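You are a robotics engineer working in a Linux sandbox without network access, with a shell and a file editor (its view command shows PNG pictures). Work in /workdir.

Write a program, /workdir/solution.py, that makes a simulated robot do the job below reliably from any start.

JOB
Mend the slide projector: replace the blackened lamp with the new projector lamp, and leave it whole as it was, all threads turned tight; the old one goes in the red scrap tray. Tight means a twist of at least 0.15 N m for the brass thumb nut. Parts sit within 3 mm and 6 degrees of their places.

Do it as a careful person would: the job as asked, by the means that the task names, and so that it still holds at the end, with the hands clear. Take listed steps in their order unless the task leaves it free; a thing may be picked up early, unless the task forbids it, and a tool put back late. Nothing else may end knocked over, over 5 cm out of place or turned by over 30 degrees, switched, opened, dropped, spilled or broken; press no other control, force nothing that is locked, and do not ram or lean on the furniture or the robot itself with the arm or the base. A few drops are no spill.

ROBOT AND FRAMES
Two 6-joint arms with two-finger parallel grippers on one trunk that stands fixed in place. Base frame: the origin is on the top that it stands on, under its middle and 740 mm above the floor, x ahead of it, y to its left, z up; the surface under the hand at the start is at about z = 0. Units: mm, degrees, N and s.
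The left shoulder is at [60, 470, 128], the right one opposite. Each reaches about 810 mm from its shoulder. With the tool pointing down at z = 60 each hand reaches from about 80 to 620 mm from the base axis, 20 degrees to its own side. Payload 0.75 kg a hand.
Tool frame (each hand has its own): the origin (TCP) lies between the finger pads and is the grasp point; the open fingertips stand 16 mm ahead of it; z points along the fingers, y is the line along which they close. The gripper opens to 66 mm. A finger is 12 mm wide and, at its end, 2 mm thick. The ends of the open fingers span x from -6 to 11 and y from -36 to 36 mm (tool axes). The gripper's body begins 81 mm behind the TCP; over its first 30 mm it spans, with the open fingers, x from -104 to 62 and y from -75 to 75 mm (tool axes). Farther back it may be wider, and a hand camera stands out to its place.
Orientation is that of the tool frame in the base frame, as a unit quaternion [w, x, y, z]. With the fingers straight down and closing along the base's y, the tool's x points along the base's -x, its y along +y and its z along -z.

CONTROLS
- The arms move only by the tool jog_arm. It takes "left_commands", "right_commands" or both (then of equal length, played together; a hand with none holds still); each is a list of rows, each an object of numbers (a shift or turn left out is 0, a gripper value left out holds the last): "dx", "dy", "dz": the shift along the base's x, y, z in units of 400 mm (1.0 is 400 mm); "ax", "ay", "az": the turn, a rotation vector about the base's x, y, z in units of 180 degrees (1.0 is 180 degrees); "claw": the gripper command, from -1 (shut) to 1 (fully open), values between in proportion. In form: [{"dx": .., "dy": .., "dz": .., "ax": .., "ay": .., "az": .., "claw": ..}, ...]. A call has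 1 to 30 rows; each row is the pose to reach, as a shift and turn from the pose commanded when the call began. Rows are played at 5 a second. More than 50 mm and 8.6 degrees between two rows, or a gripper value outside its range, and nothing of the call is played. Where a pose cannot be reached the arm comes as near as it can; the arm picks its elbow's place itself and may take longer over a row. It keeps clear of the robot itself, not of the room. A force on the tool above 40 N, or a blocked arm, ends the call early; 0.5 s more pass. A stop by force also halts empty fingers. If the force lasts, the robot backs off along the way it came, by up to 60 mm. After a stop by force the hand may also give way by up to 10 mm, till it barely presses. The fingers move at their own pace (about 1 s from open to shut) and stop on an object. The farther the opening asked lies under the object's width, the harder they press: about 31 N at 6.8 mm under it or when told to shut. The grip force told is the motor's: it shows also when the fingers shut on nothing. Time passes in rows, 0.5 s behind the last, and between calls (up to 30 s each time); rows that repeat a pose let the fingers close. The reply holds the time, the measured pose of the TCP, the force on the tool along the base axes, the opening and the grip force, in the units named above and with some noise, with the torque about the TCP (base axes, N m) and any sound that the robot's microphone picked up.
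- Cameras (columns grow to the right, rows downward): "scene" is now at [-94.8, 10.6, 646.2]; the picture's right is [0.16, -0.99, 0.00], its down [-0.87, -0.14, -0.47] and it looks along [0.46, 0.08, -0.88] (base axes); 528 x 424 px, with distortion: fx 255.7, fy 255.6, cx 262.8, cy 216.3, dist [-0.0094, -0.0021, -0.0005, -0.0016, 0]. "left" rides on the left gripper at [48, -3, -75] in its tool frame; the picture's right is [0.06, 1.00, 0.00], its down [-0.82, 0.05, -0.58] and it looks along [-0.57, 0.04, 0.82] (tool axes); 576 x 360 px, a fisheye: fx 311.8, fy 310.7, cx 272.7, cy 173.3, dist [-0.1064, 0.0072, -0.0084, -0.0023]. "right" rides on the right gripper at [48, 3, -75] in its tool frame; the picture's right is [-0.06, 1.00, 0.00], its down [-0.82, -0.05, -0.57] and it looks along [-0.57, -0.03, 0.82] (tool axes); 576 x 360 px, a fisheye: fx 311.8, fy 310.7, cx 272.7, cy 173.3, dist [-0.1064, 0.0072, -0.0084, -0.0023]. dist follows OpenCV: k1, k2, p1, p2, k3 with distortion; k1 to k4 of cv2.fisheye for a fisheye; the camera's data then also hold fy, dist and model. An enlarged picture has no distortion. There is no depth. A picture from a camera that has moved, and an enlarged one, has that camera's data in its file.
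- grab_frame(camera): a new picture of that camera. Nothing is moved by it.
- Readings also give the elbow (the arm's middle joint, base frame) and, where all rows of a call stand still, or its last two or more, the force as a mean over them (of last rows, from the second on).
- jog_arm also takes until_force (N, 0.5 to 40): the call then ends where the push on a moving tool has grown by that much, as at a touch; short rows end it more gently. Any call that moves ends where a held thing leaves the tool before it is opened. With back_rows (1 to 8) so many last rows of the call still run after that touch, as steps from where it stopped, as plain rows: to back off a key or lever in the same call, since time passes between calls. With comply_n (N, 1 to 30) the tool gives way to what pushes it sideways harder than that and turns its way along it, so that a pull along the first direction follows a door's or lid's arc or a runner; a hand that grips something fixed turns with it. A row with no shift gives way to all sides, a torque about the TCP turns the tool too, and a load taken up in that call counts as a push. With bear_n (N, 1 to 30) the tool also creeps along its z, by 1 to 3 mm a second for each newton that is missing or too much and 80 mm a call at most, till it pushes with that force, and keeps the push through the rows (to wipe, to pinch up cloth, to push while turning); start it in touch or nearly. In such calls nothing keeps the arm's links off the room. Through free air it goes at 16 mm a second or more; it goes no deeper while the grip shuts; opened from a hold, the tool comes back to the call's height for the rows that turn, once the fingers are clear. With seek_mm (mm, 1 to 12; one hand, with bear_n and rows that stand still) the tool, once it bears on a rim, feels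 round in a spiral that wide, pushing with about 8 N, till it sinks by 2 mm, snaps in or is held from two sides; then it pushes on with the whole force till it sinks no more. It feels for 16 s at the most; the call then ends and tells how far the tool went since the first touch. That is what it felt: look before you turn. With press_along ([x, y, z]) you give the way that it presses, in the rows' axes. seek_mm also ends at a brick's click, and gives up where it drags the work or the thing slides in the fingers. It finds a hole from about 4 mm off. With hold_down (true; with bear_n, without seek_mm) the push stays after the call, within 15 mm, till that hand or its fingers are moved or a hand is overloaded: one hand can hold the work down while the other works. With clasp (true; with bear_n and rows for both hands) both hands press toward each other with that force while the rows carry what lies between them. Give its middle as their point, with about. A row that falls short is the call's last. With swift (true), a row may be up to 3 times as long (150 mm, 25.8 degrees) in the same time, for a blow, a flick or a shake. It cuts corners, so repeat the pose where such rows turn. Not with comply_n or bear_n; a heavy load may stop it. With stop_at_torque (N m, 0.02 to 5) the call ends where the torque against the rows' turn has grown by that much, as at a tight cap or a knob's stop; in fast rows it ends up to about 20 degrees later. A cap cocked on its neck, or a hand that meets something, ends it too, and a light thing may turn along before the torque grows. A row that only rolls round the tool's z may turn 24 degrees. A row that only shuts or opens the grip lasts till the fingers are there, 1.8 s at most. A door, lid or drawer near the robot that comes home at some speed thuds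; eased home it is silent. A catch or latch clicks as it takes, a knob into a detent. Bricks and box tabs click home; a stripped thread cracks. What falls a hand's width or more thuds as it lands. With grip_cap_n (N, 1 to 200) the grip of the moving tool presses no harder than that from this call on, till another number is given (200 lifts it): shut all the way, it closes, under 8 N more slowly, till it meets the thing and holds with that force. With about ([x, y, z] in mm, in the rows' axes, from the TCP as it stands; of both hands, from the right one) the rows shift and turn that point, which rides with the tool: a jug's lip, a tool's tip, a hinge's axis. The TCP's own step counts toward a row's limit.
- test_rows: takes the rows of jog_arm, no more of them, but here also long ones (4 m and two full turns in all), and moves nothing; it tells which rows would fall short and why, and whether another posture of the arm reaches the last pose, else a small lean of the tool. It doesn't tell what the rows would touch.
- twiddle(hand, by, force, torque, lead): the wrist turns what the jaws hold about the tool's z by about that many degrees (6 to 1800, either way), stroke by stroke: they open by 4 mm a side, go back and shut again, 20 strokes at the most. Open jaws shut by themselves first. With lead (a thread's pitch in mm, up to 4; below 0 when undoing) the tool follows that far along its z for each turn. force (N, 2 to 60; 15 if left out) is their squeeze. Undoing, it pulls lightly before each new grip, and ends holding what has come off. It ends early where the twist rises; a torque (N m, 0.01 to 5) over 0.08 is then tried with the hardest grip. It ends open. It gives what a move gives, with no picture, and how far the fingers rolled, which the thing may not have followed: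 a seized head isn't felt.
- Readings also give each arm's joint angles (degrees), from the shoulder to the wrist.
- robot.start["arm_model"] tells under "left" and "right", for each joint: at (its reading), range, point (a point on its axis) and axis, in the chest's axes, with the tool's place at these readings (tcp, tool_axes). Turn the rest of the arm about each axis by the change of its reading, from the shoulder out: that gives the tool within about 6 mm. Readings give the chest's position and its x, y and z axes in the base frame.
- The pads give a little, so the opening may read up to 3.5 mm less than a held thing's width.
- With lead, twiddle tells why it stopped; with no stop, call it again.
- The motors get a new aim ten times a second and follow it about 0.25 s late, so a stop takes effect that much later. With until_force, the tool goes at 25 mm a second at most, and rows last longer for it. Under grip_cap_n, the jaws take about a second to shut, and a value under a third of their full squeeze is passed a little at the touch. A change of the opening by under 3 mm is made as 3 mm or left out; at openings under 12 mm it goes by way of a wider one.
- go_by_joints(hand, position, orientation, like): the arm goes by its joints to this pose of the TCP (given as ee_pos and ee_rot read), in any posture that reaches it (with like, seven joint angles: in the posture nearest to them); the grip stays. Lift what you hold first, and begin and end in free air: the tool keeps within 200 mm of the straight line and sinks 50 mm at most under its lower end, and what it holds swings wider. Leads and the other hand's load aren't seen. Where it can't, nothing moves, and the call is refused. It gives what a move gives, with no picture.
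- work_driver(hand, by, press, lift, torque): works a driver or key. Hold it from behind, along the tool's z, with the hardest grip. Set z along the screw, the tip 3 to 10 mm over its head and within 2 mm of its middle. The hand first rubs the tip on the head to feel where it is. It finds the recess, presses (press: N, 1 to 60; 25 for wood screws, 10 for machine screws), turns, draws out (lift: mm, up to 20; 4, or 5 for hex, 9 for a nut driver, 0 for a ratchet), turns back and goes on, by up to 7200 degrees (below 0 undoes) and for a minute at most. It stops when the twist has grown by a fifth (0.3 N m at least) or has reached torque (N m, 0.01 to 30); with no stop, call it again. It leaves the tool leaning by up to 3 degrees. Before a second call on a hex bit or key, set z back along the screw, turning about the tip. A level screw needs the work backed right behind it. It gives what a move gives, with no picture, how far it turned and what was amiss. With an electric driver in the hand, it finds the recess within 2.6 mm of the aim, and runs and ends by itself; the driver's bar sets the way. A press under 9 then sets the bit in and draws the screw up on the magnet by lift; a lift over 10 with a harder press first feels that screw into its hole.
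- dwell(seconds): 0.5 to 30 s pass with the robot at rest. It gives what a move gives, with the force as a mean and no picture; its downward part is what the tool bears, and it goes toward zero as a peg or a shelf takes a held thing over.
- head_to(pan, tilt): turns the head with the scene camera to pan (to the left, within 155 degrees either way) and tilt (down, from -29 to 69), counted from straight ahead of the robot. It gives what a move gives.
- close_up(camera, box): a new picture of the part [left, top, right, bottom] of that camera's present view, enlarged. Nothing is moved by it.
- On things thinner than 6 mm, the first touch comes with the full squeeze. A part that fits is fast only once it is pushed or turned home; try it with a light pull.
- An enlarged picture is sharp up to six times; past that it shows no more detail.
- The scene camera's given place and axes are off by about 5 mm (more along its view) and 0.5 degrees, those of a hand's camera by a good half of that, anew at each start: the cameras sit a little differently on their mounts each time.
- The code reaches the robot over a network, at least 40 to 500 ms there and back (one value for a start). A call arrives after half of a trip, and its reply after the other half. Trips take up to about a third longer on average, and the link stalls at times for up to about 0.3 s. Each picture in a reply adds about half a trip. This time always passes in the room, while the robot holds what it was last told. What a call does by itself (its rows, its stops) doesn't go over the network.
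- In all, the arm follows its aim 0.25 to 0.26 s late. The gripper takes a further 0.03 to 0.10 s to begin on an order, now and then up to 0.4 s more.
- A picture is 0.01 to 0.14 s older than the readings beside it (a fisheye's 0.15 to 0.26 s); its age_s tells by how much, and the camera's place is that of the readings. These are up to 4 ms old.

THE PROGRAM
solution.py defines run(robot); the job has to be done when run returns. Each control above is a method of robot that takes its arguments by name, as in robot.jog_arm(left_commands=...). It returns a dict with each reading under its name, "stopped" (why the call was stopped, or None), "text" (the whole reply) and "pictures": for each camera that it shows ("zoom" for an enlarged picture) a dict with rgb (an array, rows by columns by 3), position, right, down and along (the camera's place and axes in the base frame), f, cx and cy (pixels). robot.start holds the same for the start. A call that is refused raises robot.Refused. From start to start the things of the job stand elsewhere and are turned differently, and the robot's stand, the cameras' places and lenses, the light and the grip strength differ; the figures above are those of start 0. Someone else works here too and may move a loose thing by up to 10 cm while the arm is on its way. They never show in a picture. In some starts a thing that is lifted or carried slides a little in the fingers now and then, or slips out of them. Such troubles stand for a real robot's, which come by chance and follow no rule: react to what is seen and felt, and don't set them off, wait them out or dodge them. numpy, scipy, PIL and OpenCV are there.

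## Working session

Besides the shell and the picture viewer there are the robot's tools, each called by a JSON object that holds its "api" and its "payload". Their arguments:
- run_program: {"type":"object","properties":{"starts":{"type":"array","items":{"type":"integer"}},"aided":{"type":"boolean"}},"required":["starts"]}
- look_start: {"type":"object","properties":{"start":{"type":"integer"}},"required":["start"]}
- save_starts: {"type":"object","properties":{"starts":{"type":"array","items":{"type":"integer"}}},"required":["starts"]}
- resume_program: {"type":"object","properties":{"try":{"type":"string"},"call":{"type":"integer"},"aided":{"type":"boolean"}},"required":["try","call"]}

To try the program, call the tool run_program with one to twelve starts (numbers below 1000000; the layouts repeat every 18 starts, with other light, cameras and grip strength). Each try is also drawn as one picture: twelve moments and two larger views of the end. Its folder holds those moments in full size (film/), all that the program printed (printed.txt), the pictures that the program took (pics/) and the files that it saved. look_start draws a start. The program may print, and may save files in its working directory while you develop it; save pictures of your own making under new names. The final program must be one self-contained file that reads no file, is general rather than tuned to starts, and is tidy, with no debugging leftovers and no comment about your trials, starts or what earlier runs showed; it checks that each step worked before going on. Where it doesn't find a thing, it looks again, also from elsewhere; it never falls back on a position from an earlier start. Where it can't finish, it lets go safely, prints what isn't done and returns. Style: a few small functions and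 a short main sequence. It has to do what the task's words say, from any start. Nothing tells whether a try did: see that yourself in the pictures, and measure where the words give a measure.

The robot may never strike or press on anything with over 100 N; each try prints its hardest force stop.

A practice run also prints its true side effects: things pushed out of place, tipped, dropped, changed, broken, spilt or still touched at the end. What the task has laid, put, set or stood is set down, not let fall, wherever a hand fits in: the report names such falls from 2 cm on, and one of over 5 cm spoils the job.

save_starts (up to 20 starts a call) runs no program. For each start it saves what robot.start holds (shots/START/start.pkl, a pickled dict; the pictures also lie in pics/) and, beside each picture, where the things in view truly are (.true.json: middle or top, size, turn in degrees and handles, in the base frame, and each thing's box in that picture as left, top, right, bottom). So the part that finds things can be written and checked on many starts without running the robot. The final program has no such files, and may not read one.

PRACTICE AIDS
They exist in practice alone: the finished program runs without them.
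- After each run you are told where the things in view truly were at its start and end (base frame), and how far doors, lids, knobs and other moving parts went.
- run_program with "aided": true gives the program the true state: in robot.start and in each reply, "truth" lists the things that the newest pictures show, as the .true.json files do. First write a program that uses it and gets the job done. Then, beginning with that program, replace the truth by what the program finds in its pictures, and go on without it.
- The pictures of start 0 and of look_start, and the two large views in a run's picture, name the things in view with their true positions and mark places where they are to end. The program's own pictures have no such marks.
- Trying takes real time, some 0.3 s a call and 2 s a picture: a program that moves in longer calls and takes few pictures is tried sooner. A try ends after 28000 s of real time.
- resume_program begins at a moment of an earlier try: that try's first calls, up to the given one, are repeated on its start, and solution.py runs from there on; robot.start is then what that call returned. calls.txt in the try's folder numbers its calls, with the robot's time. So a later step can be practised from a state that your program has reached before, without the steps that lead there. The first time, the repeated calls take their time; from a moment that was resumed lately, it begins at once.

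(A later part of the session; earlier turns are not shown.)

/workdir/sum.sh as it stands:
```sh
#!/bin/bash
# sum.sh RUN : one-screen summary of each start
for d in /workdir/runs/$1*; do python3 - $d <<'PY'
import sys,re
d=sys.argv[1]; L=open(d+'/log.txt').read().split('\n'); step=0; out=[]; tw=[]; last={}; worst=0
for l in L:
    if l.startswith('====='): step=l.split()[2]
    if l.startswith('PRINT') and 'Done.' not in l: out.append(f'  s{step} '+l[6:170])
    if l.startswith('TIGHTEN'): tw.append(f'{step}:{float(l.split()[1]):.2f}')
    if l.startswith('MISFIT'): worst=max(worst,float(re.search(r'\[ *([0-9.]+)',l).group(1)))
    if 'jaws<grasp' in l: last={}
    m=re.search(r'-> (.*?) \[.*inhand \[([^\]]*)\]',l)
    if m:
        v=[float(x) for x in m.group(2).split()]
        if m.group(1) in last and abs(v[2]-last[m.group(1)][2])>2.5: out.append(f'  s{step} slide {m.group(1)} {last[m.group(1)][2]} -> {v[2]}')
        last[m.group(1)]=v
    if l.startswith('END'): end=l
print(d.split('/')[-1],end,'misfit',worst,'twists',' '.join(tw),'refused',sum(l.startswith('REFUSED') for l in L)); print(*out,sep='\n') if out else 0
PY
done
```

{"api": "run_program", "payload": {"starts": [200024,200032,200027,200022,200023,200028,200029,200030,200031,200033,200020,200019], "aided": true}}

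```text
start 200024: the program ran to its end; ended at 1322 s after 1006 calls; force stops 0; side effects: none; picture: runs/038_start200024/film.png
truly, at the start (base frame, mm): slide projector middle [291.0, 11.0, 87.0], turned 102.0 degrees; lamp hood middle [304.0, -53.0, 107.0], turned 102.0 degrees; new projector lamp middle [316.0, 172.0, 16.0], turned -130.0 degrees; brass thumb nut middle [341.0, -46.0, 178.0], turned 102.0 degrees; brass thumb nut middle [267.0, -61.0, 178.0], turned 102.0 degrees; scrap top [41.0, -166.0, 4.0], turned 72.0 degrees; red scrap tray middle [41.0, -166.0, 15.0], turned 72.0 degrees; spare lamp parts board middle [442.0, 297.0, 11.0], turned 18.0 degrees
truly, at the end (base frame, mm): slide projector middle [291.0, 11.0, 87.0], turned 102.0 degrees; lamp hood middle [305.0, -54.0, 106.0], turned 102.0 degrees; new projector lamp middle [304.0, -53.0, 79.0], turned -121.0 degrees; brass thumb nut middle [341.0, -46.0, 178.0], turned 135.0 degrees; brass thumb nut middle [267.0, -61.0, 178.0], turned 136.0 degrees; blackened lamp middle [37.0, -170.0, 20.0], turned 147.0 degrees; scrap top [41.0, -166.0, 4.0], turned 72.0 degrees; spare lamp parts board middle [442.0, 297.0, 11.0], turned 18.0 degrees
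truly, parts that move: toaster browning dial turns from 0 (shut) to 250 (open) degrees: 100 at the start, 100 to 100 on the way, 100 at the end
Trouble: the heat baffle does not go in
Trouble: the heat baffle does not go in
Trouble: the heat baffle does not go in
Trouble: the hood does not sit right
Trouble: the hood does not sit right
Done.

start 200032: the program ran to its end; ended at 1156 s after 853 calls; force stops 0; side effects: none; picture: runs/038_start200032/film.png
truly, at the start (base frame, mm): slide projector middle [199.0, -66.0, 87.0], turned -49.0 degrees; lamp hood middle [155.0, -16.0, 107.0], turned -49.0 degrees; new projector lamp middle [103.0, -280.0, 24.0], turned -77.0 degrees; brass thumb nut middle [127.0, -41.0, 178.0], turned -49.0 degrees; brass thumb nut middle [184.0, 9.0, 178.0], turned -49.0 degrees; scrap top [51.0, 254.0, 4.0], turned -85.0 degrees; projector leaflet middle [389.0, 338.0, 133.0], turned -93.0 degrees; spare lamp parts board middle [111.0, -311.0, 11.0], turned -114.0 degrees; red scrap tray middle [51.0, 254.0, 15.0], turned -85.0 degrees
truly, at the end (base frame, mm): slide projector middle [199.0, -66.0, 87.0], turned -49.0 degrees; lamp hood middle [155.0, -18.0, 106.0], turned -49.0 degrees; new projector lamp middle [155.0, -17.0, 79.0], turned -46.0 degrees; brass thumb nut middle [126.0, -42.0, 178.0], turned -8.0 degrees; brass thumb nut middle [184.0, 8.0, 178.0], turned -23.0 degrees; blackened lamp middle [54.0, 255.0, 20.0], turned 5.0 degrees; scrap top [51.0, 254.0, 4.0], turned -85.0 degrees; projector leaflet middle [389.0, 338.0, 133.0], turned -93.0 degrees; spare lamp parts board middle [111.0, -312.0, 11.0], turned -114.0 degrees
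truly, parts that move: toaster browning dial turns from 0 (shut) to 250 (open) degrees: 100 at the start, 100 to 100 on the way, 100 at the end
Done.

start 200027: the program ran to its end; ended at 968 s after 687 calls; force stops 0; side effects: none; picture: runs/038_start200027/film.png
truly, at the start (base frame, mm): slide projector middle [253.0, 118.0, 87.0], turned 13.0 degrees; lamp hood middle [189.0, 103.0, 107.0], turned 13.0 degrees; new projector lamp middle [335.0, 381.0, 16.0], turned -60.0 degrees; brass thumb nut middle [197.0, 66.0, 178.0], turned 13.0 degrees; brass thumb nut middle [180.0, 140.0, 178.0], turned 13.0 degrees; scrap top [61.0, -152.0, 4.0], turned 82.0 degrees; spare lamp parts board middle [433.0, 258.0, 11.0], turned 56.0 degrees
truly, at the end (base frame, mm): slide projector middle [253.0, 118.0, 87.0], turned 13.0 degrees; lamp hood middle [188.0, 103.0, 106.0], turned 13.0 degrees; new projector lamp middle [189.0, 103.0, 79.0], turned 117.0 degrees; brass thumb nut middle [197.0, 66.0, 178.0], turned 51.0 degrees; brass thumb nut middle [180.0, 140.0, 178.0], turned 50.0 degrees; blackened lamp middle [69.0, -157.0, 20.0], turned -7.0 degrees; scrap top [61.0, -151.0, 4.0], turned 82.0 degrees; spare lamp parts board middle [433.0, 258.0, 11.0], turned 56.0 degrees
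Done.

start 200022: the program ran to its end; ended at 989 s after 734 calls; force stops 0; side effects: none; picture: runs/038_start200022/film.png
truly, at the start (base frame, mm): slide projector middle [221.0, -26.0, 87.0], turned -120.0 degrees; lamp hood middle [254.0, 31.0, 107.0], turned -120.0 degrees; new projector lamp middle [275.0, -318.0, 24.0], turned 139.0 degrees; brass thumb nut middle [222.0, 50.0, 178.0], turned -120.0 degrees; brass thumb nut middle [287.0, 12.0, 178.0], turned -120.0 degrees; scrap top [203.0, 387.0, 4.0], turned -119.0 degrees; spare lamp parts board middle [243.0, -279.0, 11.0], turned -103.0 degrees; red scrap tray middle [203.0, 387.0, 15.0], turned -119.0 degrees
truly, at the end (base frame, mm): slide projector middle [221.0, -26.0, 87.0], turned -120.0 degrees; lamp chimney middle [254.0, 32.0, 84.0], turned -115.0 degrees; copper heat baffle middle [254.0, 31.0, 147.0], turned -120.0 degrees; lamp hood middle [255.0, 30.0, 106.0], turned -121.0 degrees; brass thumb nut middle [222.0, 50.0, 178.0], turned -84.0 degrees; brass thumb nut middle [287.0, 12.0, 178.0], turned -80.0 degrees; blackened lamp middle [217.0, 383.0, 20.0], turned -27.0 degrees; scrap top [203.0, 387.0, 4.0], turned -119.0 degrees; red scrap tray middle [203.0, 387.0, 15.0], turned -119.0 degrees; projector leaflet middle [540.0, 409.0, 133.0], turned -90.0 degrees; spare lamp parts board middle [243.0, -279.0, 11.0], turned -103.0 degrees; toaster browning dial middle [80.0, 732.0, 38.0], turned to 100.0 degrees (shut 0.0, open 250.0)
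truly, parts that move: toaster browning dial turns from 0 (shut) to 250 (open) degrees: 100 at the start, 100 to 100 on the way, 100 at the end; toaster cancel button slides from 0 (shut) to 2 (open) mm: -0 at the start, -0 to -0 on the way, -0 at the end
Done.

start 200023: the program ran to its end; ended at 1112 s after 697 calls; force stops 0; side effects: none; picture: runs/038_start200023/film.png
truly, at the start (base frame, mm): slide projector middle [258.0, 19.0, 87.0], turned -130.0 degrees; lamp hood middle [300.0, 70.0, 107.0], turned -130.0 degrees; new projector lamp middle [165.0, -312.0, 24.0], turned 67.0 degrees; brass thumb nut middle [270.0, 94.0, 178.0], turned -130.0 degrees; brass thumb nut middle [329.0, 46.0, 178.0], turned -130.0 degrees; scrap top [105.0, 289.0, 4.0], turned -129.0 degrees; red scrap tray middle [105.0, 289.0, 15.0], turned -129.0 degrees; spare lamp parts board middle [145.0, -270.0, 11.0], turned -101.0 degrees; projector leaflet middle [469.0, 402.0, 133.0], turned -95.0 degrees
truly, at the end (base frame, mm): slide projector middle [258.0, 19.0, 87.0], turned -130.0 degrees; lamp hood middle [299.0, 70.0, 107.0], turned -129.0 degrees; brass thumb nut middle [131.0, 156.0, 12.0], turned -75.0 degrees; brass thumb nut middle [329.0, 46.0, 178.0], turned -84.0 degrees; blackened lamp middle [108.0, 290.0, 20.0], turned -55.0 degrees; scrap top [105.0, 289.0, 4.0], turned -129.0 degrees; projector leaflet middle [469.0, 402.0, 133.0], turned -95.0 degrees; spare lamp parts board middle [145.0, -270.0, 11.0], turned -102.0 degrees; red scrap tray middle [105.0, 289.0, 15.0], turned -129.0 degrees
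Trouble: there is no room to put the thumb nut down
Trouble: there is no room to put the thumb nut down
Trouble: there is no room to put the thumb nut down
Trouble: there is no room to put the thumb nut down
Trouble: there is no room to put the thumb nut down
Trouble: there is no room to put the thumb nut down
Trouble: there is no room to put the thumb nut down
Not done: fit the thumb nut, draw back

start 200028: the program ran to its end; ended at 1003 s after 780 calls; force stops 0; side effects: none; picture: runs/038_start200028/film.png
truly, at the start (base frame, mm): slide projector middle [181.0, -22.0, 87.0], turned 84.0 degrees; lamp hood middle [174.0, -88.0, 107.0], turned 84.0 degrees; new projector lamp middle [109.0, 261.0, 24.0], turned -17.0 degrees; brass thumb nut middle [212.0, -92.0, 178.0], turned 84.0 degrees; brass thumb nut middle [137.0, -84.0, 178.0], turned 84.0 degrees; scrap top [155.0, -295.0, 4.0], turned 56.0 degrees; red scrap tray middle [155.0, -295.0, 15.0], turned 56.0 degrees; spare lamp parts board middle [80.0, 252.0, 11.0], turned 65.0 degrees
truly, at the end (base frame, mm): slide projector middle [181.0, -21.0, 87.0], turned 84.0 degrees; lamp hood middle [175.0, -85.0, 106.0], turned 84.0 degrees; new projector lamp middle [174.0, -86.0, 79.0], turned 166.0 degrees; brass thumb nut middle [212.0, -91.0, 178.0], turned 81.0 degrees; brass thumb nut middle [136.0, -82.0, 178.0], turned 51.0 degrees; blackened lamp middle [152.0, -295.0, 20.0], turned 117.0 degrees; scrap top [155.0, -295.0, 4.0], turned 56.0 degrees; toaster browning dial middle [270.0, -682.0, 38.0], turned to 100.0 degrees (shut 0.0, open 250.0); toaster cancel button middle [330.0, -685.0, 38.0], slid to -0.0 (shut 0.0, open 2.0); toaster lever middle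 [300.0, -791.0, 126.0], slid to -0.0 (shut 0.0, open 76.0); red scrap tray middle [155.0, -295.0, 15.0], turned 56.0 degrees; toaster middle [300.0, -822.0, 95.0], turned 180.0 degrees; spare lamp parts board middle [78.0, 253.0, 11.0], turned 65.0 degrees
truly, parts that move: toaster browning dial turns from 0 (shut) to 250 (open) degrees: 100 at the start, 100 to 100 on the way, 100 at the end; toaster cancel button slides from 0 (shut) to 2 (open) mm: -0 at the start, -0 to -0 on the way, -0 at the end; toaster lever slides from 0 (shut) to 76 (open) mm: -0 at the start, -0 to -0 on the way, -0 at the end; kettle switch turns from 0 (shut) to 14 (open) degrees: 0 at the start, 0 to 0 on the way, 0 at the end
Trouble: the hood does not sit right
Trouble: the hood does not sit right
Done.

start 200029: the program ran to its end; ended at 1141 s after 729 calls; force stops 0; side effects: none; picture: runs/038_start200029/film.png
truly, at the start (base frame, mm): slide projector middle [215.0, 105.0, 87.0], turned 19.0 degrees; lamp hood middle [152.0, 84.0, 107.0], turned 19.0 degrees; new projector lamp middle [417.0, 273.0, 24.0], turned 12.0 degrees; brass thumb nut middle [164.0, 48.0, 178.0], turned 19.0 degrees; brass thumb nut middle [140.0, 120.0, 178.0], turned 19.0 degrees; scrap top [20.0, -179.0, 4.0], turned 42.0 degrees; spare lamp parts board middle [467.0, 273.0, 11.0], turned 43.0 degrees
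truly, at the end (base frame, mm): slide projector middle [214.0, 105.0, 87.0], turned 19.0 degrees; lamp hood middle [152.0, 83.0, 106.0], turned 19.0 degrees; new projector lamp middle [152.0, 84.0, 79.0], turned 98.0 degrees; brass thumb nut middle [164.0, 48.0, 178.0], turned 61.0 degrees; brass thumb nut middle [140.0, 120.0, 178.0], turned 67.0 degrees; blackened lamp middle [8.0, -161.0, 20.0], turned 133.0 degrees; scrap top [20.0, -178.0, 4.0], turned 42.0 degrees; spare lamp parts board middle [467.0, 273.0, 11.0], turned 43.0 degrees
truly, parts that move: toaster browning dial turns from 0 (shut) to 250 (open) degrees: 100 at the start, 100 to 100 on the way, 100 at the end; toaster cancel button slides from 0 (shut) to 2 (open) mm: -0 at the start, -0 to -0 on the way, -0 at the end; toaster lever slides from 0 (shut) to 76 (open) mm: -0 at the start, -0 to -0 on the way, -0 at the end
Trouble: the hood is not where it should be
Done.

start 200030: the program ran to its end; ended at 890 s after 684 calls; force stops 1, the hardest at 40 N; side effects: none; picture: runs/038_start200030/film.png
truly, at the start (base frame, mm): slide projector middle [216.0, 128.0, 87.0], turned 2.0 degrees; lamp hood middle [150.0, 125.0, 107.0], turned 2.0 degrees; new projector lamp middle [428.0, 285.0, 24.0], turned -30.0 degrees; brass thumb nut middle [151.0, 87.0, 178.0], turned 2.0 degrees; brass thumb nut middle [148.0, 163.0, 178.0], turned 2.0 degrees; scrap top [31.0, -219.0, 4.0], turned 9.0 degrees; spare lamp parts board middle [459.0, 251.0, 11.0], turned 24.0 degrees
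truly, at the end (base frame, mm): slide projector middle [216.0, 128.0, 87.0], turned 2.0 degrees; lamp hood middle [149.0, 124.0, 106.0], turned 2.0 degrees; new projector lamp middle [150.0, 125.0, 79.0], turned 61.0 degrees; brass thumb nut middle [151.0, 87.0, 178.0], turned 41.0 degrees; brass thumb nut middle [148.0, 163.0, 178.0], turned 82.0 degrees; blackened lamp middle [30.0, -199.0, 20.0], turned 100.0 degrees; scrap top [31.0, -218.0, 4.0], turned 9.0 degrees; spare lamp parts board middle [459.0, 251.0, 11.0], turned 24.0 degrees
truly, parts that move: toaster browning dial turns from 0 (shut) to 250 (open) degrees: 100 at the start, 100 to 100 on the way, 100 at the end; toaster cancel button slides from 0 (shut) to 2 (open) mm: -0 at the start, -0 to -0 on the way, -0 at the end; toaster lever slides from 0 (shut) to 76 (open) mm: -0 at the start, -0 to -0 on the way, -0 at the end
Trouble: the left arm was stopped: stopped in row 1 (left hand): the force on the tool passed its limit at 40 N (the readings are from after the stop); the commanded pose is now the measured one
Done.

start 200031: the program ran to its end; ended at 852 s after 632 calls; force stops 0; side effects: none; picture: runs/038_start200031/film.png
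truly, at the start (base frame, mm): slide projector middle [219.0, 84.0, 87.0], turned -117.0 degrees; lamp hood middle [249.0, 143.0, 107.0], turned -117.0 degrees; new projector lamp middle [268.0, -227.0, 24.0], turned -141.0 degrees; brass thumb nut middle [215.0, 160.0, 178.0], turned -117.0 degrees; brass thumb nut middle [283.0, 126.0, 178.0], turned -117.0 degrees; scrap top [332.0, 326.0, 4.0], turned -62.0 degrees; red scrap tray middle [332.0, 326.0, 15.0], turned -62.0 degrees; spare lamp parts board middle [301.0, -228.0, 11.0], turned -59.0 degrees; projector leaflet middle [612.0, 389.0, 133.0], turned -83.0 degrees
truly, at the end (base frame, mm): slide projector middle [219.0, 84.0, 87.0], turned -117.0 degrees; lamp hood middle [249.0, 142.0, 106.0], turned -117.0 degrees; new projector lamp middle [249.0, 143.0, 79.0], turned -58.0 degrees; brass thumb nut middle [215.0, 160.0, 178.0], turned -81.0 degrees; brass thumb nut middle [283.0, 126.0, 178.0], turned -80.0 degrees; blackened lamp middle [326.0, 330.0, 20.0], turned -151.0 degrees; scrap top [332.0, 327.0, 4.0], turned -62.0 degrees; red scrap tray middle [332.0, 327.0, 15.0], turned -62.0 degrees; spare lamp parts board middle [301.0, -228.0, 11.0], turned -59.0 degrees; projector leaflet middle [612.0, 389.0, 133.0], turned -83.0 degrees; toaster browning dial middle [130.0, 732.0, 38.0], turned to 100.0 degrees (shut 0.0, open 250.0)
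truly, parts that move: toaster browning dial turns from 0 (shut) to 250 (open) degrees: 100 at the start, 100 to 100 on the way, 100 at the end; toaster cancel button slides from 0 (shut) to 2 (open) mm: -0 at the start, -0 to -0 on the way, -0 at the end
Done.

start 200033: the program ran to its end; ended at 1049 s after 612 calls; force stops 0; side effects: none; picture: runs/038_start200033/film.png
truly, at the start (base frame, mm): slide projector middle [160.0, 110.0, 87.0], turned -81.0 degrees; lamp hood middle [150.0, 176.0, 107.0], turned -81.0 degrees; new projector lamp middle [177.0, -152.0, 16.0], turned -74.0 degrees; brass thumb nut middle [112.0, 170.0, 178.0], turned -81.0 degrees; brass thumb nut middle [187.0, 181.0, 178.0], turned -81.0 degrees; scrap top [226.0, 348.0, 4.0], turned -114.0 degrees; spare lamp parts board middle [233.0, -308.0, 11.0], turned -79.0 degrees; red scrap tray middle [226.0, 348.0, 15.0], turned -114.0 degrees; projector leaflet middle [550.0, 386.0, 133.0], turned -98.0 degrees
truly, at the end (base frame, mm): slide projector middle [160.0, 110.0, 87.0], turned -81.0 degrees; lamp hood middle [150.0, 175.0, 106.0], turned -81.0 degrees; new projector lamp middle [150.0, 176.0, 79.0], turned -12.0 degrees; brass thumb nut middle [112.0, 170.0, 178.0], turned -36.0 degrees; brass thumb nut middle [187.0, 181.0, 178.0], turned -39.0 degrees; blackened lamp middle [218.0, 341.0, 20.0], turned 142.0 degrees; scrap top [226.0, 348.0, 4.0], turned -114.0 degrees; red scrap tray middle [226.0, 348.0, 15.0], turned -114.0 degrees; spare lamp parts board middle [233.0, -308.0, 11.0], turned -79.0 degrees; projector leaflet middle [550.0, 386.0, 133.0], turned -98.0 degrees
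truly, parts that move: toaster browning dial turns from 0 (shut) to 250 (open) degrees: 100 at the start, 100 to 100 on the way, 100 at the end; toaster cancel button slides from 0 (shut) to 2 (open) mm: -0 at the start, -0 to -0 on the way, -0 at the end
Done.

start 200020: the program ran to its end; ended at 568 s after 352 calls; force stops 0; side effects: none; picture: runs/038_start200020/film.png
truly, at the start (base frame, mm): slide projector middle [184.0, 91.0, 87.0], turned 38.0 degrees; lamp hood middle [132.0, 50.0, 107.0], turned 38.0 degrees; new projector lamp middle [353.0, 182.0, 24.0], turned 56.0 degrees; brass thumb nut middle [156.0, 21.0, 178.0], turned 38.0 degrees; brass thumb nut middle [109.0, 80.0, 178.0], turned 38.0 degrees; scrap top [-4.0, -202.0, 4.0], turned 49.0 degrees; spare lamp parts board middle [352.0, 226.0, 11.0], turned 33.0 degrees
truly, at the end (base frame, mm): slide projector middle [184.0, 92.0, 87.0], turned 38.0 degrees; lamp chimney middle [-41.0, 124.0, 50.0], turned 13.0 degrees; copper heat baffle middle [279.0, 361.0, 9.0], turned 92.0 degrees; lamp hood middle [-60.0, 243.0, 73.0], turned 1.0 degrees; new projector lamp middle [255.0, 18.0, 16.0], turned -116.0 degrees; brass thumb nut middle [40.0, 165.0, 16.0], turned 99.0 degrees; brass thumb nut middle [99.0, 224.0, 16.0], turned 114.0 degrees; blackened lamp middle [3.0, -206.0, 20.0], turned 139.0 degrees; scrap top [-4.0, -202.0, 4.0], turned 49.0 degrees; spare lamp parts board middle [352.0, 226.0, 11.0], turned 33.0 degrees
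truly, parts that move: toaster browning dial turns from 0 (shut) to 250 (open) degrees: 100 at the start, 100 to 100 on the way, 100 at the end
Trouble: there is no room to take the new lamp
Trouble: there is no room to take the new lamp
Trouble: there is no room to take the new lamp
Trouble: there is no room to take the new lamp
Trouble: there is no room to take the new lamp
Not done: fit the new lamp, fit the chimney, fit the heat baffle, fit the hood, fit the thumb nut, fit the thumb nut, draw back

start 200019: the program ran to its end; ended at 460 s after 315 calls; force stops 0; side effects: none; picture: runs/038_start200019/film.png
truly, at the start (base frame, mm): slide projector middle [161.0, 0.0, 87.0], turned -79.0 degrees; lamp hood middle [149.0, 65.0, 107.0], turned -79.0 degrees; new projector lamp middle [92.0, -307.0, 24.0], turned -164.0 degrees; brass thumb nut middle [111.0, 58.0, 178.0], turned -79.0 degrees; brass thumb nut middle [186.0, 72.0, 178.0], turned -79.0 degrees; scrap top [70.0, 252.0, 4.0], turned -116.0 degrees; projector leaflet middle [407.0, 361.0, 133.0], turned -88.0 degrees; red scrap tray middle [70.0, 252.0, 15.0], turned -116.0 degrees; spare lamp parts board middle [117.0, -282.0, 11.0], turned -102.0 degrees
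truly, at the end (base frame, mm): slide projector middle [161.0, 0.0, 87.0], turned -79.0 degrees; lamp chimney middle [366.0, 17.0, 50.0], turned 78.0 degrees; copper heat baffle middle [227.0, 273.0, 9.0], turned 174.0 degrees; lamp hood middle [-175.0, 278.0, 73.0], turned -97.0 degrees; new projector lamp middle [28.0, -121.0, 16.0], turned -85.0 degrees; brass thumb nut middle [186.0, 198.0, 16.0], turned 13.0 degrees; brass thumb nut middle [5.0, 117.0, 16.0], turned 7.0 degrees; blackened lamp middle [77.0, 251.0, 20.0], turned -55.0 degrees; scrap top [70.0, 252.0, 4.0], turned -116.0 degrees; projector leaflet middle [407.0, 361.0, 133.0], turned -88.0 degrees; spare lamp parts board middle [117.0, -282.0, 11.0], turned -102.0 degrees
Trouble: there is no room to pass the new lamp on
Trouble: there is no room to pass the new lamp on
Trouble: there is no room to pass the new lamp on
Trouble: there is no room to pass the new lamp on
Trouble: there is no room to pass the new lamp on
Not done: fit the new lamp, fit the chimney, fit the heat baffle, fit the hood, fit the thumb nut, fit the thumb nut, draw back
```

```bash
cd /workdir && ./sum.sh 038 | cut -c1-170 | uniq
```

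```text
038_start200019 END t 460.2 cpu 42 misfit 0 twists  refused 0
  s7 Trouble: there is no room to pass the new lamp on choose<hand_over<fetch<put_on
  s9 Not done: fit the new lamp, fit the chimney, fit the heat baffle, fit the hood, fit the thumb nut, fit the thumb nut, draw back 
038_start200020 END t 564.9 cpu 58 misfit 0 twists  refused 0
  s7 Trouble: there is no room to take the new lamp choose<best_hold<grip<pick<pick_up<fetch<put_on
  s8 Not done: fit the new lamp, fit the chimney, fit the heat baffle, fit the hood, fit the thumb nut, fit the thumb nut, draw back 
038_start200022 END t 989.1 cpu 27 misfit 1.1 twists 11:0.29 12:0.24 12:0.30 refused 3
  s7 slide new lamp 36.9 -> 34.0
038_start200023 END t 1111.5 cpu 121 misfit 1.3 twists 11:0.31 refused 0
  s10 slide hood 131.1 -> 135.8
  s12 Trouble: there is no room to put the thumb nut down choose<best_place<put<park<fetch<put_on
  s13 Trouble: there is no room to put the thumb nut down choose<best_place<put<park
  s14 Not done: fit the thumb nut, draw back 
038_start200024 END t 1321.8 cpu 46 misfit 3.5 twists 11:0.28 12:0.24 12:0.26 12:0.26 refused 3
  s9 Trouble: the heat baffle does not go in lower_in<seat<put_on
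  s10 Trouble: the hood does not sit right put_on
038_start200027 END t 968.4 cpu 23 misfit 1.1 twists 11:0.27 12:0.25 12:0.28 refused 0
038_start200028 END t 1003.4 cpu 28 misfit 4.2 twists 11:0.27 12:0.29 refused 1
  s3 slide hood 129.8 -> 135.0
  s7 slide new lamp 42.6 -> 39.1
  s10 Trouble: the hood does not sit right put_on
038_start200029 END t 1140.6 cpu 28 misfit 1.2 twists 11:0.28 12:0.22 12:0.21 12:0.23 refused 0
  s3 Trouble: the hood is not where it should be lose<rows<go<lift_out<pick<take_off
  s9 slide heat baffle 1.0 -> 7.3
038_start200030 END t 890.0 cpu 27 misfit 0.9 twists 11:0.28 12:0.28 refused 0
  s2 slide thumb nut 11.9 -> 8.5
  s4 Trouble: the left arm was stopped: stopped in row 1 (left hand): the force on the tool passed its limit at 40 N (the readings are from after the stop); the commande
038_start200031 END t 851.6 cpu 25 misfit 1.3 twists 11:0.28 12:0.28 refused 0
  s7 slide new lamp 37.9 -> 33.9
038_start200032 END t 1155.6 cpu 66 misfit 1.1 twists 11:0.25 11:0.28 12:0.20 12:0.26 12:0.29 refused 0
  s6 slide old lamp 59.9 -> 56.8
  s6 slide old lamp 56.8 -> 61.3
038_start200033 END t 1048.3 cpu 25 misfit 1.0 twists 11:0.26 11:0.26 11:0.20 12:0.31 refused 0
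```

```bash
cd /workdir && awk '/STEP 7/,/STEP 8/' runs/038_start200019/log.txt | cut -c1-220 | head -60
```

```text
===== STEP 7 put_on ['new lamp'] t 381.7 cpu 13
384.8 l swing<swing<rest B[272.9 474.2 346.3] ln[4.5 1.4] j6 -0 lag F[-3.1, -0.7, -3.2] Mz-0.09 w44.4/0.1  
386.3 r jaws<grip<pick B[ 270.2 -475.5  341.3] ln[ 1.7 -1.1] j6 -0 lag[-0.1 -0.7  3.4 -0.2] F[-0.5, 1.9, -0.7] Mz-0.07 w42.9/0.0  
388.9 r swing<swing<reach B[  85.9 -306.1   83.9] ln[  4.9 -18.8] j6 18 lag F[0.7, 0.2, 2.7] Mz-0.06 w42.9/0.0  
  FIT46 r look<measure<grip 0.97 n176 0.0s  | lamp board 0.98 [-2.9  3.4 -0.1 -0.1  0.3  0.2]
   -> lamp board [ 109.  -278.     8.4] axis [0.01 0.   1.  ] yaw -102 err [ 8.  -4.   2.6] tilt [0]
  FIT47 r look<measure<grip 0.96 n294 0.1s  | new lamp 0.97 [-2.9  3.9  0.6 -0.8  1.   0.1]
   -> new lamp [  83.7 -303.    22.3] axis [-0.28  0.96 -0.  ] yaw -156 err [ 8.3 -4.   1.7] tilt [90]
390.5 r jaws<grip<pick B[  85.6 -306.4   83.6] ln[  4.9 -18.9] j6 18 lag[-0.7  0.3  0.6  0.7] F[0.8, 1.3, 2.6] Mz-0.1 w42.9/0.0  
391.7 r go<reach<grip B[  85.7 -311.8   53.4] ln[  5.5 -19.2] j6 17 lag[-0.2 -1.  -0.2  0. ] F[1.0, 0.5, 1.5] Mz0.05 w42.9/0.2  
  FIT48 r look<measure<grip 0.96 n165 0.0s  | lamp board 0.99 [ 0.3  0.1 -1.4 -0.1 -0.2 -0.2]
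   -> lamp board [ 109.3 -277.9    7. ] axis [0.01 0.   1.  ] yaw -102 err [ 7.7 -4.1  4. ] tilt [0]
  FIT49 r look<measure<grip 0.95 n355 0.0s  | new lamp 0.98 [ 0.2 -0.1 -0.3  0.   0.2 -0.1]
   -> new lamp [  83.9 -303.1   22. ] axis [-0.28  0.96 -0.  ] yaw -159 err [ 8.1 -3.9  2. ] tilt [90]
392.9 r go<settle<grip B[  86.1 -312.8   52.6] ln[  5.2 -19.2] j6 17 lag[ 1.4  0.2  2.1 -0.1] F[-1.0, 3.2, 0.0] Mz-0.03 w42.9/0.0  
393.9 r go<feel<grip B[  87.4 -315.3   43.6] ln[  5.3 -19.2] j6 17 lag[ 1.6 -1.1  0.5 -0.4] F[-0.9, 0.7, 2.2] Mz0.03 w42.9/0.0  
394.7 r go<feel<grip B[  87.5 -318.3   35.7] ln[  5.3 -19.3] j6 17 lag[ 2.3 -1.1 -0.1  0. ] F[-0.9, 1.2, 1.9] Mz-0.09 w42.9/0.1  
395.5 r go<feel<grip B[  88.2 -321.1   28.4] ln[  5.3 -19.2] j6 17 lag[ 2.3 -0.9  0.1 -0.2] F[-0.3, 0.6, 2.2] Mz-0.12 w42.9/0.0  
396.7 r jaws<grasp<grip B[  88.2 -321.4   27.9] ln[  5.3 -19.3] j6 17 lag[ 2.3 -0.6  0.6 -0.2] F[-1.4, 0.7, 4.1] Mz-0.08 w27.8/28.9  
397.5 r jaws<grasp<grip B[  88.2 -321.3   27.8] ln[  5.3 -19.3] j6 17 lag[ 2.3 -0.7  0.7 -0.2] F[0.1, 0.1, 4.1] Mz-0.09 w27.8/28.9  
399.1 r go<lift_out<pick B[  89.  -322.6   36.7] ln[  5.5 -19.6] j6 17 lag[0.6 6.  4.  0.2] F[-0.3, -0.8, -3.8] Mz-0.02 w27.8/29.5  
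399.9 r go<settle<lift_out B[  89.1 -322.4   36.8] ln[  5.4 -19.5] j6 17 lag[0.4 6.2 3.8 0.3] F[-0.3, -0.8, -3.2] Mz-0.02 w27.8/28.5  
400.8 r go<settle<lift_out B[  87.9 -321.9   36.7] ln[  5.3 -19.4] j6 17 lag[-0.8  6.5  3.9  0.7] F[0.4, 0.0, -2.5] Mz-0.01 w27.8/29.3  
401.9 r go<lift_out<pick B[  88.  -322.4   57.6] ln[  5.3 -19.4] j6 18 lag[-0.7  6.6  4.5  0.8] F[-0.2, 0.0, -3.7] Mz-0.03 w27.8/28.5  
  FIT50 r look<lift_out<pick 0.91 n335 0.1s  | new lamp 0.97 [1.5 1.4 0.2 0.7 0.2 0.7]
   -> new lamp [  82.5 -304.4   51.7] axis [-0.27  0.96 -0.01] yaw -6 inhand [ 8.6 -0.5 18.7] [ 0.94  0.01 -0.34] err [ 8.5 -3.6  1.3] tilt [90]
PRINT Trouble: there is no room to pass the new lamp on choose<hand_over<fetch<put_on
409.3 r go<back_off<recover B[  88.4 -321.4   81.2] ln[  5.5 -19.3] j6 18 lag[-0.7  5.5  5.8  0.3] F[0.0, 0.7, -3.8] Mz-0.09 w27.8/28.7  
411.9 r swing<swing<rest B[ 272.6 -474.9  341.7] ln[ 1.5 -1.3] j6 -0 lag F[-1.0, 0.6, -4.0] Mz0.12 w27.8/29.3  
PRINT Trouble: there is no room to pass the new lamp on choose<hand_over<fetch<put_on
418.4 r go<back_off<recover B[ 272.9 -475.2  365.6] ln[ 1.5 -1.4] j6 -0 lag[ 0.5 -1.6  6.1  0.1] F[-2.0, 0.2, -4.8] Mz-0.04 w27.8/28.9  
PRINT Trouble: there is no room to pass the new lamp on choose<hand_over<fetch<put_on
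425.0 r go<back_off<recover B[ 273.6 -475.7  390.3] ln[ 1.6 -1.3] j6 0 lag[-0.4 -1.3  5.  -0. ] F[-3.7, 1.4, -5.4] Mz-0.04 w27.4/29.4  
426.1 r swing<swing<rest B[ 273.2 -475.2  342.3] ln[ 1.5 -1.2] j6 0 lag F[2.4, -0.5, 3.3] Mz0.0 w27.8/28.7  
PRINT Trouble: there is no room to pass the new lamp on choose<hand_over<fetch<put_on
433.0 r go<back_off<recover B[ 274.7 -474.6  366.8] ln[ 1.4 -1. ] j6 1 lag[-0.7 -0.6  5.3  0.1] F[-3.2, 0.1, -5.0] Mz-0.02 w27.4/29.2  
PRINT Trouble: there is no room to pass the new lamp on choose<hand_over<fetch<put_on
CHECKPOINT 7 calls 296 False
===== STEP 8 park [''] t 433.0 cpu 41
```

```bash
cd /workdir && awk '/STEP 7/,/STEP 8/' runs/038_start200020/log.txt | grep -E 'inhand|-> new|PRINT|swing|grasp|let_go' | cut -c1-200 | head -40
```

```text
487.7 r swing<swing<rest B[  20.1 -312.4  191. ] ln[-0.2  0.4] j6 -0 lag F[-1.2, -1.0, -3.3] Mz-0.06 w44.4/0.0  
490.9 r swing<swing<rest B[ 287.  -473.8  345.4] ln[ 6.9 -2.3] j6 -0 lag F[-3.6, 0.4, -5.2] Mz-0.06 w44.4/0.1  
496.8 l swing<swing<reach B[316.6 192.   84.7] ln[ -9.6 -17. ] j6 -92 lag F[-0.5, 0.5, 2.4] Mz0.01 w44.8/0.0  
   -> new lamp [307.3 171.9  17.1] axis [0.48 0.88 0.  ] yaw 39 err [45.7 10.1  6.9] tilt [90]
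   -> new lamp [353.9 180.6  23.4] axis [-0.83  0.55  0.  ] yaw 114 err [-0.9  1.4  0.6] tilt [90]
504.4 l swing<swing<reach B[360.3 175.2  91.3] ln[-0.2 -0.1] j6 12 lag F[-4.1, 5.1, -1.1] Mz-0.05 w44.8/0.1  
   -> new lamp [354.2 181.7  23.5] axis [-0.83  0.55  0.01] yaw -150 err [-1.2  0.3  0.5] tilt [90]
   -> new lamp [354.2 181.2  23.8] axis [-0.83  0.55  0.01] yaw 134 err [-1.2  0.8  0.2] tilt [90]
516.7 l jaws<grasp<grip B[360.2 177.4  29.8] ln[-0.1  2.2] j6 14 lag[ 2.  -0.9  3.9  0.1] F[-0.7, 0.5, 3.7] Mz0.09 w30.2/29.0  
517.8 l jaws<grasp<grip B[360.2 177.4  29.8] ln[-0.1  2.2] j6 14 lag[ 2.  -0.9  3.9  0.1] F[0.8, -0.9, 4.6] Mz0.08 w30.2/29.5  
   -> new lamp [353.6 181.5  52.6] axis [-0.84  0.55  0.01] yaw 79 inhand [ 9.7 -0.1 39.2] [ 1.   -0.    0.01] err [-1.6  0.5  0.4] tilt [90]
524.7 l swing<swing<put B[343.5 194.  150.2] ln[0.3 2.5] j6 13 lag F[0.6, -0.4, -3.9] Mz-0.05 w30.2/28.6  
526.7 l swing<swing<put B[342.1  -6.6  69.7] ln[-0.3  0.7] j6 12 lag F[-5.5, 9.6, -0.6] Mz0.08 w30.2/29.1  
   -> new lamp [337.7  -1.2  63.9] axis [-0.67  0.75  0.  ] yaw 78 inhand [ 9.7 -0.  39.2] [ 1.   -0.    0.01] err [-1.7  0.2  0.1] tilt [90]
545.5 l jaws<let_go<put B[344.9  -5.4  17.3] ln[0.1 0.1] j6 12 lag[ 0.5 -3.3 10.3  0.1] F[2.1, -2.2, 1.7] Mz-0.05 w44.3/0.1  
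547.4 l go<let_go<put B[345.1  -5.1  55.2] ln[0.  0.2] j6 12 lag[ 1.3 -5.7 27.2 -0. ] F[0.7, 0.0, -2.9] Mz-0.04 w44.3/0.1  
   -> new lamp [340.5  -1.1  15. ] axis [-0.67  0.74  0.01] yaw 96 err [-1.5  0.1  1. ] tilt [90]
550.6 l swing<swing<rest B[280.7 466.3 342.7] ln[ 5.3 -2.8] j6 -0 lag F[4.1, -1.3, 3.6] Mz0.07 w44.3/0.1  
553.2 r swing<swing<reach B[ 199.8 -476.8  394.1] ln[ 7.4 -2.1] j6 0 lag F[-0.3, -2.6, -4.6] Mz0.08 w44.4/0.0  
555.6 r swing<swing<reach B[326.1 -40.7 195.5] ln[-0.5  0.6] j6 -104 lag F[-6.0, -9.0, -3.9] Mz0.11 w44.4/0.1  
557.0 r swing<swing<reach B[345.8  -8.5  82.1] ln[-0.7  0.2] j6 -104 lag F[-0.6, 1.4, 2.6] Mz-0.08 w44.4/0.1  
   -> new lamp [340.5  -1.1  15. ] axis [-0.67  0.74  0.01] yaw 96 err [-85.5  19.1   1. ] tilt [90]
561.0 r swing<swing<rest B[327.4 -39.2 190.9] ln[-0.8 -0.1] j6 -104 lag F[-0.7, -0.8, -2.4] Mz0.05 w44.4/0.2  
563.5 r swing<swing<rest B[ 198.8 -475.5  392. ] ln[ 7.2 -2.1] j6 -1 lag F[1.7, 1.5, 4.2] Mz-0.05 w44.4/0.0  
564.9 r swing<swing<rest B[ 287.  -474.1  344.8] ln[ 6.5 -2.3] j6 -0 lag F[1.2, 0.6, 3.1] Mz-0.07 w44.4/0.0  
   -> new lamp [196.1  49.8  18.3] axis [ 0.9  -0.43  0.01] yaw -23 err [ 58.9 -31.8  -2.3] tilt [90]
   -> new lamp [192.5  33.4  18. ] axis [1. 0. 0.] yaw 0 err [ 62.5 -15.4  -2. ] tilt [90]
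   -> new lamp [209.8  67.4  18. ] axis [ 0.67 -0.74  0.  ] yaw -48 err [ 45.2 -49.4  -2. ] tilt [90]
   -> new lamp [223.7  72.5  18. ] axis [ 0.31 -0.95  0.  ] yaw -72 err [ 31.3 -54.5  -2. ] tilt [90]
PRINT Trouble: there is no room to take the new lamp choose<best_hold<grip<pick<pick_up<fetch<put_on
PRINT Trouble: there is no room to take the new lamp choose<best_hold<grip<pick<pick_up<fetch<put_on
PRINT Trouble: there is no room to take the new lamp choose<best_hold<grip<pick<pick_up<fetch<put_on
PRINT Trouble: there is no room to take the new lamp choose<best_hold<grip<pick<pick_up<fetch<put_on
PRINT Trouble: there is no room to take the new lamp choose<best_hold<grip<pick<pick_up<fetch<put_on
```

```bash
cd /workdir && awk '/STEP 12/,/STEP 13/' runs/038_start200023/log.txt | cut -c1-200 | head -50; grep -E -- '-> thumb' runs/038_start200023/log.txt | cut -c1-150
```

```text
===== STEP 12 put_on ['thumb nut'] t 898.2 cpu 27
900.0 l jaws<grip<pick P[  0.5  37.2 225.5] ln[0.2 0.5] j6 117 lag[ 0.3 -1.6 11.1 -0.7] F[-5.8, 9.9, -5.3] Mz-0.04 w37.4/0.0  
902.6 l swing<swing<reach B[188.4 205.  164.5] ln[-0.7 -0.6] j6 158 lag F[2.6, -4.0, 1.0] Mz-0.02 w37.4/0.0  
903.8 l swing<swing<reach B[200.2 180.1  90.5] ln[-0.6 -0.5] j6 159 lag F[0.9, -0.3, 2.0] Mz0.01 w37.4/0.1  
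  FIT90 l look<measure<grip 0.36 n165 1.4s  | thumb nut 0.32 [-24.5   4.4   1.3  -0.    0.2  -0.2]
   -> thumb nut [200.9 180.4  16.2] axis [0.01 0.   1.  ] yaw 93 err [-71.9 -27.4  -5.2] tilt [81, 0]
  FIT91 l look<spot<find 0.81 n126 0.2s  | thumb nut 0.94 [ 1.1  0.2  2.3  0.5 -0.9  3.8]
   -> thumb nut [133.1 149.5  14. ] axis [0.96 0.27 0.02] yaw 29 err [-1.1  2.5 -2. ] tilt [90, 0]
  FIT92 l look<spot<find 0.47 n139 1.3s  | thumb nut 0.56 [ 3.6  0.8 -3.3 -2.2  4.6  0.1]
   -> thumb nut [137.1 151.5  15.5] axis [ 0.  0. -1.] yaw 180 err [-5.1  0.5 -3.5] tilt [90, 0]
  FIT93 l look<spot<find 0.39 n117 1.3s  | thumb nut 0.58 [-0.5  1.3 -0.8 -0.   0.3 -0.1]
   -> thumb nut [143.1 149.5  15.5] axis [0. 0. 1.] yaw 0 err [-11.1   2.5  -3.5] tilt [90, 0]
  FIT94 l look<spot<find 0.37 n118 0.9s  | thumb nut 0.51 [ 0.7  0.3 -1.8 -1.   0.1  0.4]
   -> thumb nut [139.5 156.1  11.7] axis [-0.1  -0.99  0.  ] yaw -96 err [-7.5 -4.1  0.3] tilt [90, 0]
911.9 l jaws<grip<pick B[199.9 180.6  88.6] ln[-0.9 -0.2] j6 159 lag[ 1.4 -1.1  2.5  0. ] F[0.3, -1.1, 2.5] Mz0.03 w27.4/0.0  
913.3 l swing<swing<reach B[187.4 204.  161.8] ln[-1.2 -0.2] j6 158 lag F[0.1, 0.9, -3.5] Mz0.04 w27.4/0.0  
916.9 l swing<swing<reach B[ 90.  154.3 155.1] ln[35.9 11.6] j6 -43 lag F[2.6, 4.8, -0.7] Mz0.03 w27.4/0.1  
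918.2 l swing<swing<reach B[ 82.4 135.7  68.6] ln[34.8 10. ] j6 -43 lag F[-0.7, -1.0, 2.3] Mz-0.02 w27.4/0.1  
  FIT95 l look<measure<grip 0.81 n233 0.2s  | thumb nut 0.78 [-4.8 -1.2  1.3 -0.9 -0.3  0.2]
   -> thumb nut [128.3 148.3  15.3] axis [0.96 0.28 0.02] yaw -18 err [ 3.7  3.7 -3.3] tilt [90, 0]
920.1 l jaws<grip<pick B[ 81.9 135.6  67.7] ln[34.8 10. ] j6 -43 lag[ 0.5 -0.7  2.1  0.1] F[0.1, -1.0, 2.1] Mz-0.02 w27.4/0.1  
921.5 l go<reach<grip B[ 96.6 139.9  43.1] ln[34.6 10.1] j6 -42 lag[ 3.4 -0.9  1.5  0.4] F[-1.2, -1.8, 2.2] Mz0.03 w27.4/0.0  
  FIT96 l look<measure<grip 0.79 n297 0.0s  | thumb nut 0.72 [ 1.   0.3 -0.3  1.3  0.4 -0.2]
   -> thumb nut [129.3 148.6  15.1] axis [0.96 0.27 0.02] yaw 48 err [ 2.7  3.4 -3.1] tilt [90, 0]
923.0 l go<settle<grip B[ 98.4 139.9  42. ] ln[34.3 10.7] j6 -43 lag[ 1.4 -4.5  4.5  0.3] F[1.1, 5.4, 1.2] Mz-0.05 w27.4/0.1  
924.0 l go<settle<grip B[ 98.7 139.4  42.4] ln[34.4 11.1] j6 -43 lag[ 1.7 -4.3  4.5  0. ] F[1.3, 4.3, 0.7] Mz-0.03 w27.4/0.0  
925.2 l go<feel<grip B[104.7 141.   35.8] ln[34.3 10.8] j6 -43 lag[ 2.6 -0.5  1.9  0.4] F[-1.3, -0.6, 1.7] Mz0.03 w27.4/0.0  
926.2 l go<feel<grip B[109.5 142.   29.5] ln[34.3 10.9] j6 -42 lag[3.1 0.3 1.2 0.4] F[-1.1, -1.8, 2.5] Mz0.0 w27.4/0.1  
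927.2 l go<feel<grip B[113.9 142.9  22.7] ln[34.3 11. ] j6 -42 lag[3.6 0.9 1.7 0.2] F[-1.2, -1.7, 2.6] Mz0.04 w27.4/0.1  
928.2 l go<settle<grip B[114.7 143.2  22.6] ln[34.3 11. ] j6 -42 lag[ 2.5 -1.   7.   0.2] F[-1.5, -0.8, -1.0] Mz-0.09 w27.4/0.1  
929.2 l go<settle<grip B[115.3 144.1  21.7] ln[34.5 10.8] j6 -42 lag[ 1.9 -1.3  7.9  0.4] F[-1.6, -5.5, -2.9] Mz0.02 w27.4/0.0  
930.8 l jaws<grasp<grip B[115.2 144.9  22.6] ln[34.3 10.7] j6 -42 lag[ 2.  -2.1  7.1  0.3] F[-0.3, 0.6, -0.5] Mz-0.09 w13.0/19.4  
931.8 l jaws<grasp<grip B[115.2 145.1  22.7] ln[34.4 10.8] j6 -42 lag[ 2.  -2.3  7.   0.2] F[0.9, -0.7, 0.2] Mz-0.09 w13.0/18.8  
933.6 l go<lift_out<pick B[115.5 145.6  31.3] ln[34.  10.9] j6 -43 lag[ 0.4 -6.1 10.4  0.2] F[0.2, 0.9, -4.1] Mz-0.03 w13.0/18.7  
935.0 l go<lift_out<pick B[115.4 146.2  51.4] ln[34.  10.6] j6 -45 lag[-2.7 -6.8 11.6 -0.3] F[0.7, 0.8, -4.0] Mz-0.06 w13.0/18.5  
  FIT97 l look<lift_out<pick 0.86 n235 0.0s  | thumb nut 0.74 [-0.2 -0.4  1.9 -0.   3.4 -0.1]
   -> thumb nut [130.9 151.   42.2] axis [0.96 0.27 0.07] yaw 31 inhand [ 1.4  0.3 11.9] [0.82 0.   0.57] err [ 1.1  3.  -1.2] tilt [90, 0]
PRINT Trouble: there is no room to put the thumb nut down choose<best_place<put<park<fetch<put_on
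945.0 l go<back_off<recover B[115.1 147.5  75.1] ln[34.1 10.5] j6 -48 lag[-1.3 -5.6 11.7 -0.2] F[0.8, -0.6, -3.8] Mz-0.03 w13.0/19.0  
PRINT Trouble: there is no room to put the thumb nut down choose<best_place<put<park<fetch<put_on
954.4 l go<back_off<recover B[115.7 149.3  99.5] ln[34.  10.5] j6 -50 lag[-1.6 -5.8 11.1 -0.1] F[0.2, 0.0, -4.6] Mz-0.08 w13.0/19.1  
PRINT Trouble: there is no room to put the thumb nut down choose<best_place<put<park<fetch<put_on
964.1 l go<back_off<recover B[114.5 150.9 123.8] ln[33.7 10.5] j6 -53 lag[-0.1 -4.9 11.4 -0.1] F[0.8, 0.8, -3.9] Mz-0.02 w13.0/19.2  
PRINT Trouble: there is no room to put the thumb nut down choose<best_place<put<park<fetch<put_on
973.5 l go<back_off<recover B[114.1 151.6 148.5] ln[33.5 10.5] j6 -56 lag[-0.6 -3.2 11.1 -0.3] F[-0.1, -1.3, -4.6] Mz-0.01 w12.8/18.8  
PRINT Trouble: there is no room to put the thumb nut down choose<best_place<put<park<fetch<put_on
CHECKPOINT 12 calls 630 False
===== STEP 13 park [''] t 973.5 cpu 72
   -> thumb nut [271.   90.6 211.3] axis [ 0.02 -0.    1.  ] yaw 97 inhand [-3.4 -0.  12.7] [ 0. -0. -1.] err [-0.   3.4 -0.3] tilt [1, 0]
   -> thumb nut [199.8 180.5  60.8] axis [0. 0. 1.] yaw 94 inhand [-3.4  0.  12.7] [ 0. -0. -1.] err [-0.8  2.5 -0.8] tilt [0, 0]
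   -> thumb nut [200.9 180.4  16.2] axis [0.01 0.   1.  ] yaw 93 err [-0.9  2.6 -0.2] tilt [0, 0]
   -> thumb nut [326.7  43.2 213.8] axis [0.   0.02 1.  ] yaw 99 inhand [-3.3 -0.1 13.1] [ 0.02 -0.   -1.  ] err [1.3 3.8 0.2] tilt [0, 1]
   -> thumb nut [139.8 100.6  58.4] axis [0. 0. 1.] yaw 124 inhand [-3.3 -0.1 13.3] [ 0.02 -0.01 -1.  ] err [ 0.2  1.4 -0.4] tilt [0, 0]
   -> thumb nut [139.6 100.   16.4] axis [0.01 0.01 1.  ] yaw 125 err [ 0.4  2.  -0.4] tilt [0, 0]
   -> thumb nut [140.1  99.4  15.8] axis [-0.    0.02  1.  ] yaw 124 err [-0.1  2.6  0.2] tilt [0, 0]
   -> thumb nut [139.9 100.   15.1] axis [0.   0.01 1.  ] yaw 124 err [0.1 2.  0.9] tilt [0, 0]
   -> thumb nut [140.3 100.4  44.9] axis [0.   0.01 1.  ] yaw 125 inhand [-1.1 -0.2 13.1] [-0.01  0.01 -1.  ] err [0.7 2.6 0.1] tilt [0, 0]
   -> thumb nut [329.5  43.7 200.6] axis [ 0. -0.  1.] yaw 101 inhand [-1.2 -0.1 13. ] [-0.01  0.01 -1.  ] err [0.5 3.3 0.4] tilt [0, 1]
   -> thumb nut [200.9 180.4  16.2] axis [0.01 0.   1.  ] yaw 93 err [-71.9 -27.4  -5.2] tilt [81, 0]
   -> thumb nut [133.1 149.5  14. ] axis [0.96 0.27 0.02] yaw 29 err [-1.1  2.5 -2. ] tilt [90, 0]
   -> thumb nut [137.1 151.5  15.5] axis [ 0.  0. -1.] yaw 180 err [-5.1  0.5 -3.5] tilt [90, 0]
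   -> thumb nut [143.1 149.5  15.5] axis [0. 0. 1.] yaw 0 err [-11.1   2.5  -3.5] tilt [90, 0]
   -> thumb nut [139.5 156.1  11.7] axis [-0.1  -0.99  0.  ] yaw -96 err [-7.5 -4.1  0.3] tilt [90, 0]
   -> thumb nut [128.3 148.3  15.3] axis [0.96 0.28 0.02] yaw -18 err [ 3.7  3.7 -3.3] tilt [90, 0]
   -> thumb nut [129.3 148.6  15.1] axis [0.96 0.27 0.02] yaw 48 err [ 2.7  3.4 -3.1] tilt [90, 0]
   -> thumb nut [130.9 151.   42.2] axis [0.96 0.27 0.07] yaw 31 inhand [ 1.4  0.3 11.9] [0.82 0.   0.57] err [ 1.1  3.  -1.2] tilt [90, 0]
```

```bash
cd /workdir && awk '/STEP 7/,/STEP 8/' runs/038_start200020/log.txt | grep -E 'FIT' | cut -c1-120 | tail -12; grep -c '' /dev/null; for d in runs/02[789]_* runs/03[48]_*; do awk -v n=$(basename $d) '/=====/{s=$3} /look<measure<grip 0\.[0-5]/{f=1;next} f&&/->/{match($0,/err.*/); print n,"s"s,$2,$3,substr($0,RSTART); f=0}' $d/log.txt; done | cut -c1-110
```

```text
  FIT58 l look<measure<grip 0.96 n324 0.0s  | lamp board 0.98 [ 0.4  1.   0.7 -0.9 -0.2  0. ]
  FIT59 l look<measure<grip 0.96 n315 0.0s  | new lamp 0.98 [ 0.3  1.1  0.2 -1.   1.2  0.1]
  FIT60 l look<measure<grip 0.92 n278 0.0s  | lamp board 0.94 [ 0.1 -0.4  0.3 -0.   0.   0. ]
  FIT61 l look<measure<grip 0.96 n343 0.0s  | new lamp 0.97 [-0.  -0.5  0.3  1.3 -0.8 -0. ]
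  FIT62 l look<lift_out<pick 0.95 n298 0.1s  | new lamp 0.98 [ 0.1  0.2  0.   0.2  0.  -0.5]
  FIT63 l look<put<park 0.96 n298 0.0s  | new lamp 0.97 [ 0.   0.1 -0.  -0.1 -0.  -0. ]
  FIT64 l look<check<park 0.95 n314 0.1s  | new lamp 0.97 [-0.  -0.1 -3.   0.9  0.1  0.1]
  FIT65 r look<measure<grip 0.08 n366 1.4s  | new lamp 0.09 [-17.1  -6.1   1.8  -0.    0.    5.5]
  FIT66 h look<spot<find 0.66 n32 0.4s  | new lamp 0.75 [ 2.   0.4  0.3 -0.2 -0.5 -1.7]
  FIT67 h look<spot<find 0.53 n45 0.8s  | new lamp 0.64 [ 9.1  1.8  1.4  0.1 -0.3 -1.3]
  FIT68 h look<spot<find 0.61 n38 0.4s  | new lamp 0.68 [-4.6 -1.8 -0.6  0.4  0.4 -1.8]
  FIT69 h look<spot<find 0.58 n36 0.5s  | new lamp 0.69 [-9.5 -5.4 -1.3 -2.2 -0.7 -2.3]
0
028_start28 s9 heat baffle err [-41.4 -71.1   1.6]
029_start29 s8 chimney [299.3 err [-4.3 -0.5 -0.1] tilt [0]
034_start5011 s9 heat baffle err [ 24.7 -51.2   2. ] tilt [0]
038_start200020 s7 new lamp err [45.7 10.1  6.9] tilt [90]
038_start200020 s7 new lamp err [-85.5  19.1   1. ] tilt [90]
038_start200022 s9 heat baffle err [ 59.5 -36.4   1.4] tilt [0]
038_start200023 s12 thumb nut err [-71.9 -27.4  -5.2] tilt [81, 0]
038_start200032 s6 old lamp err [ 0.7  0.1 -0.9] tilt [46]
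038_start200032 s9 heat baffle err [29.7 55.   1.4] tilt [0]
```

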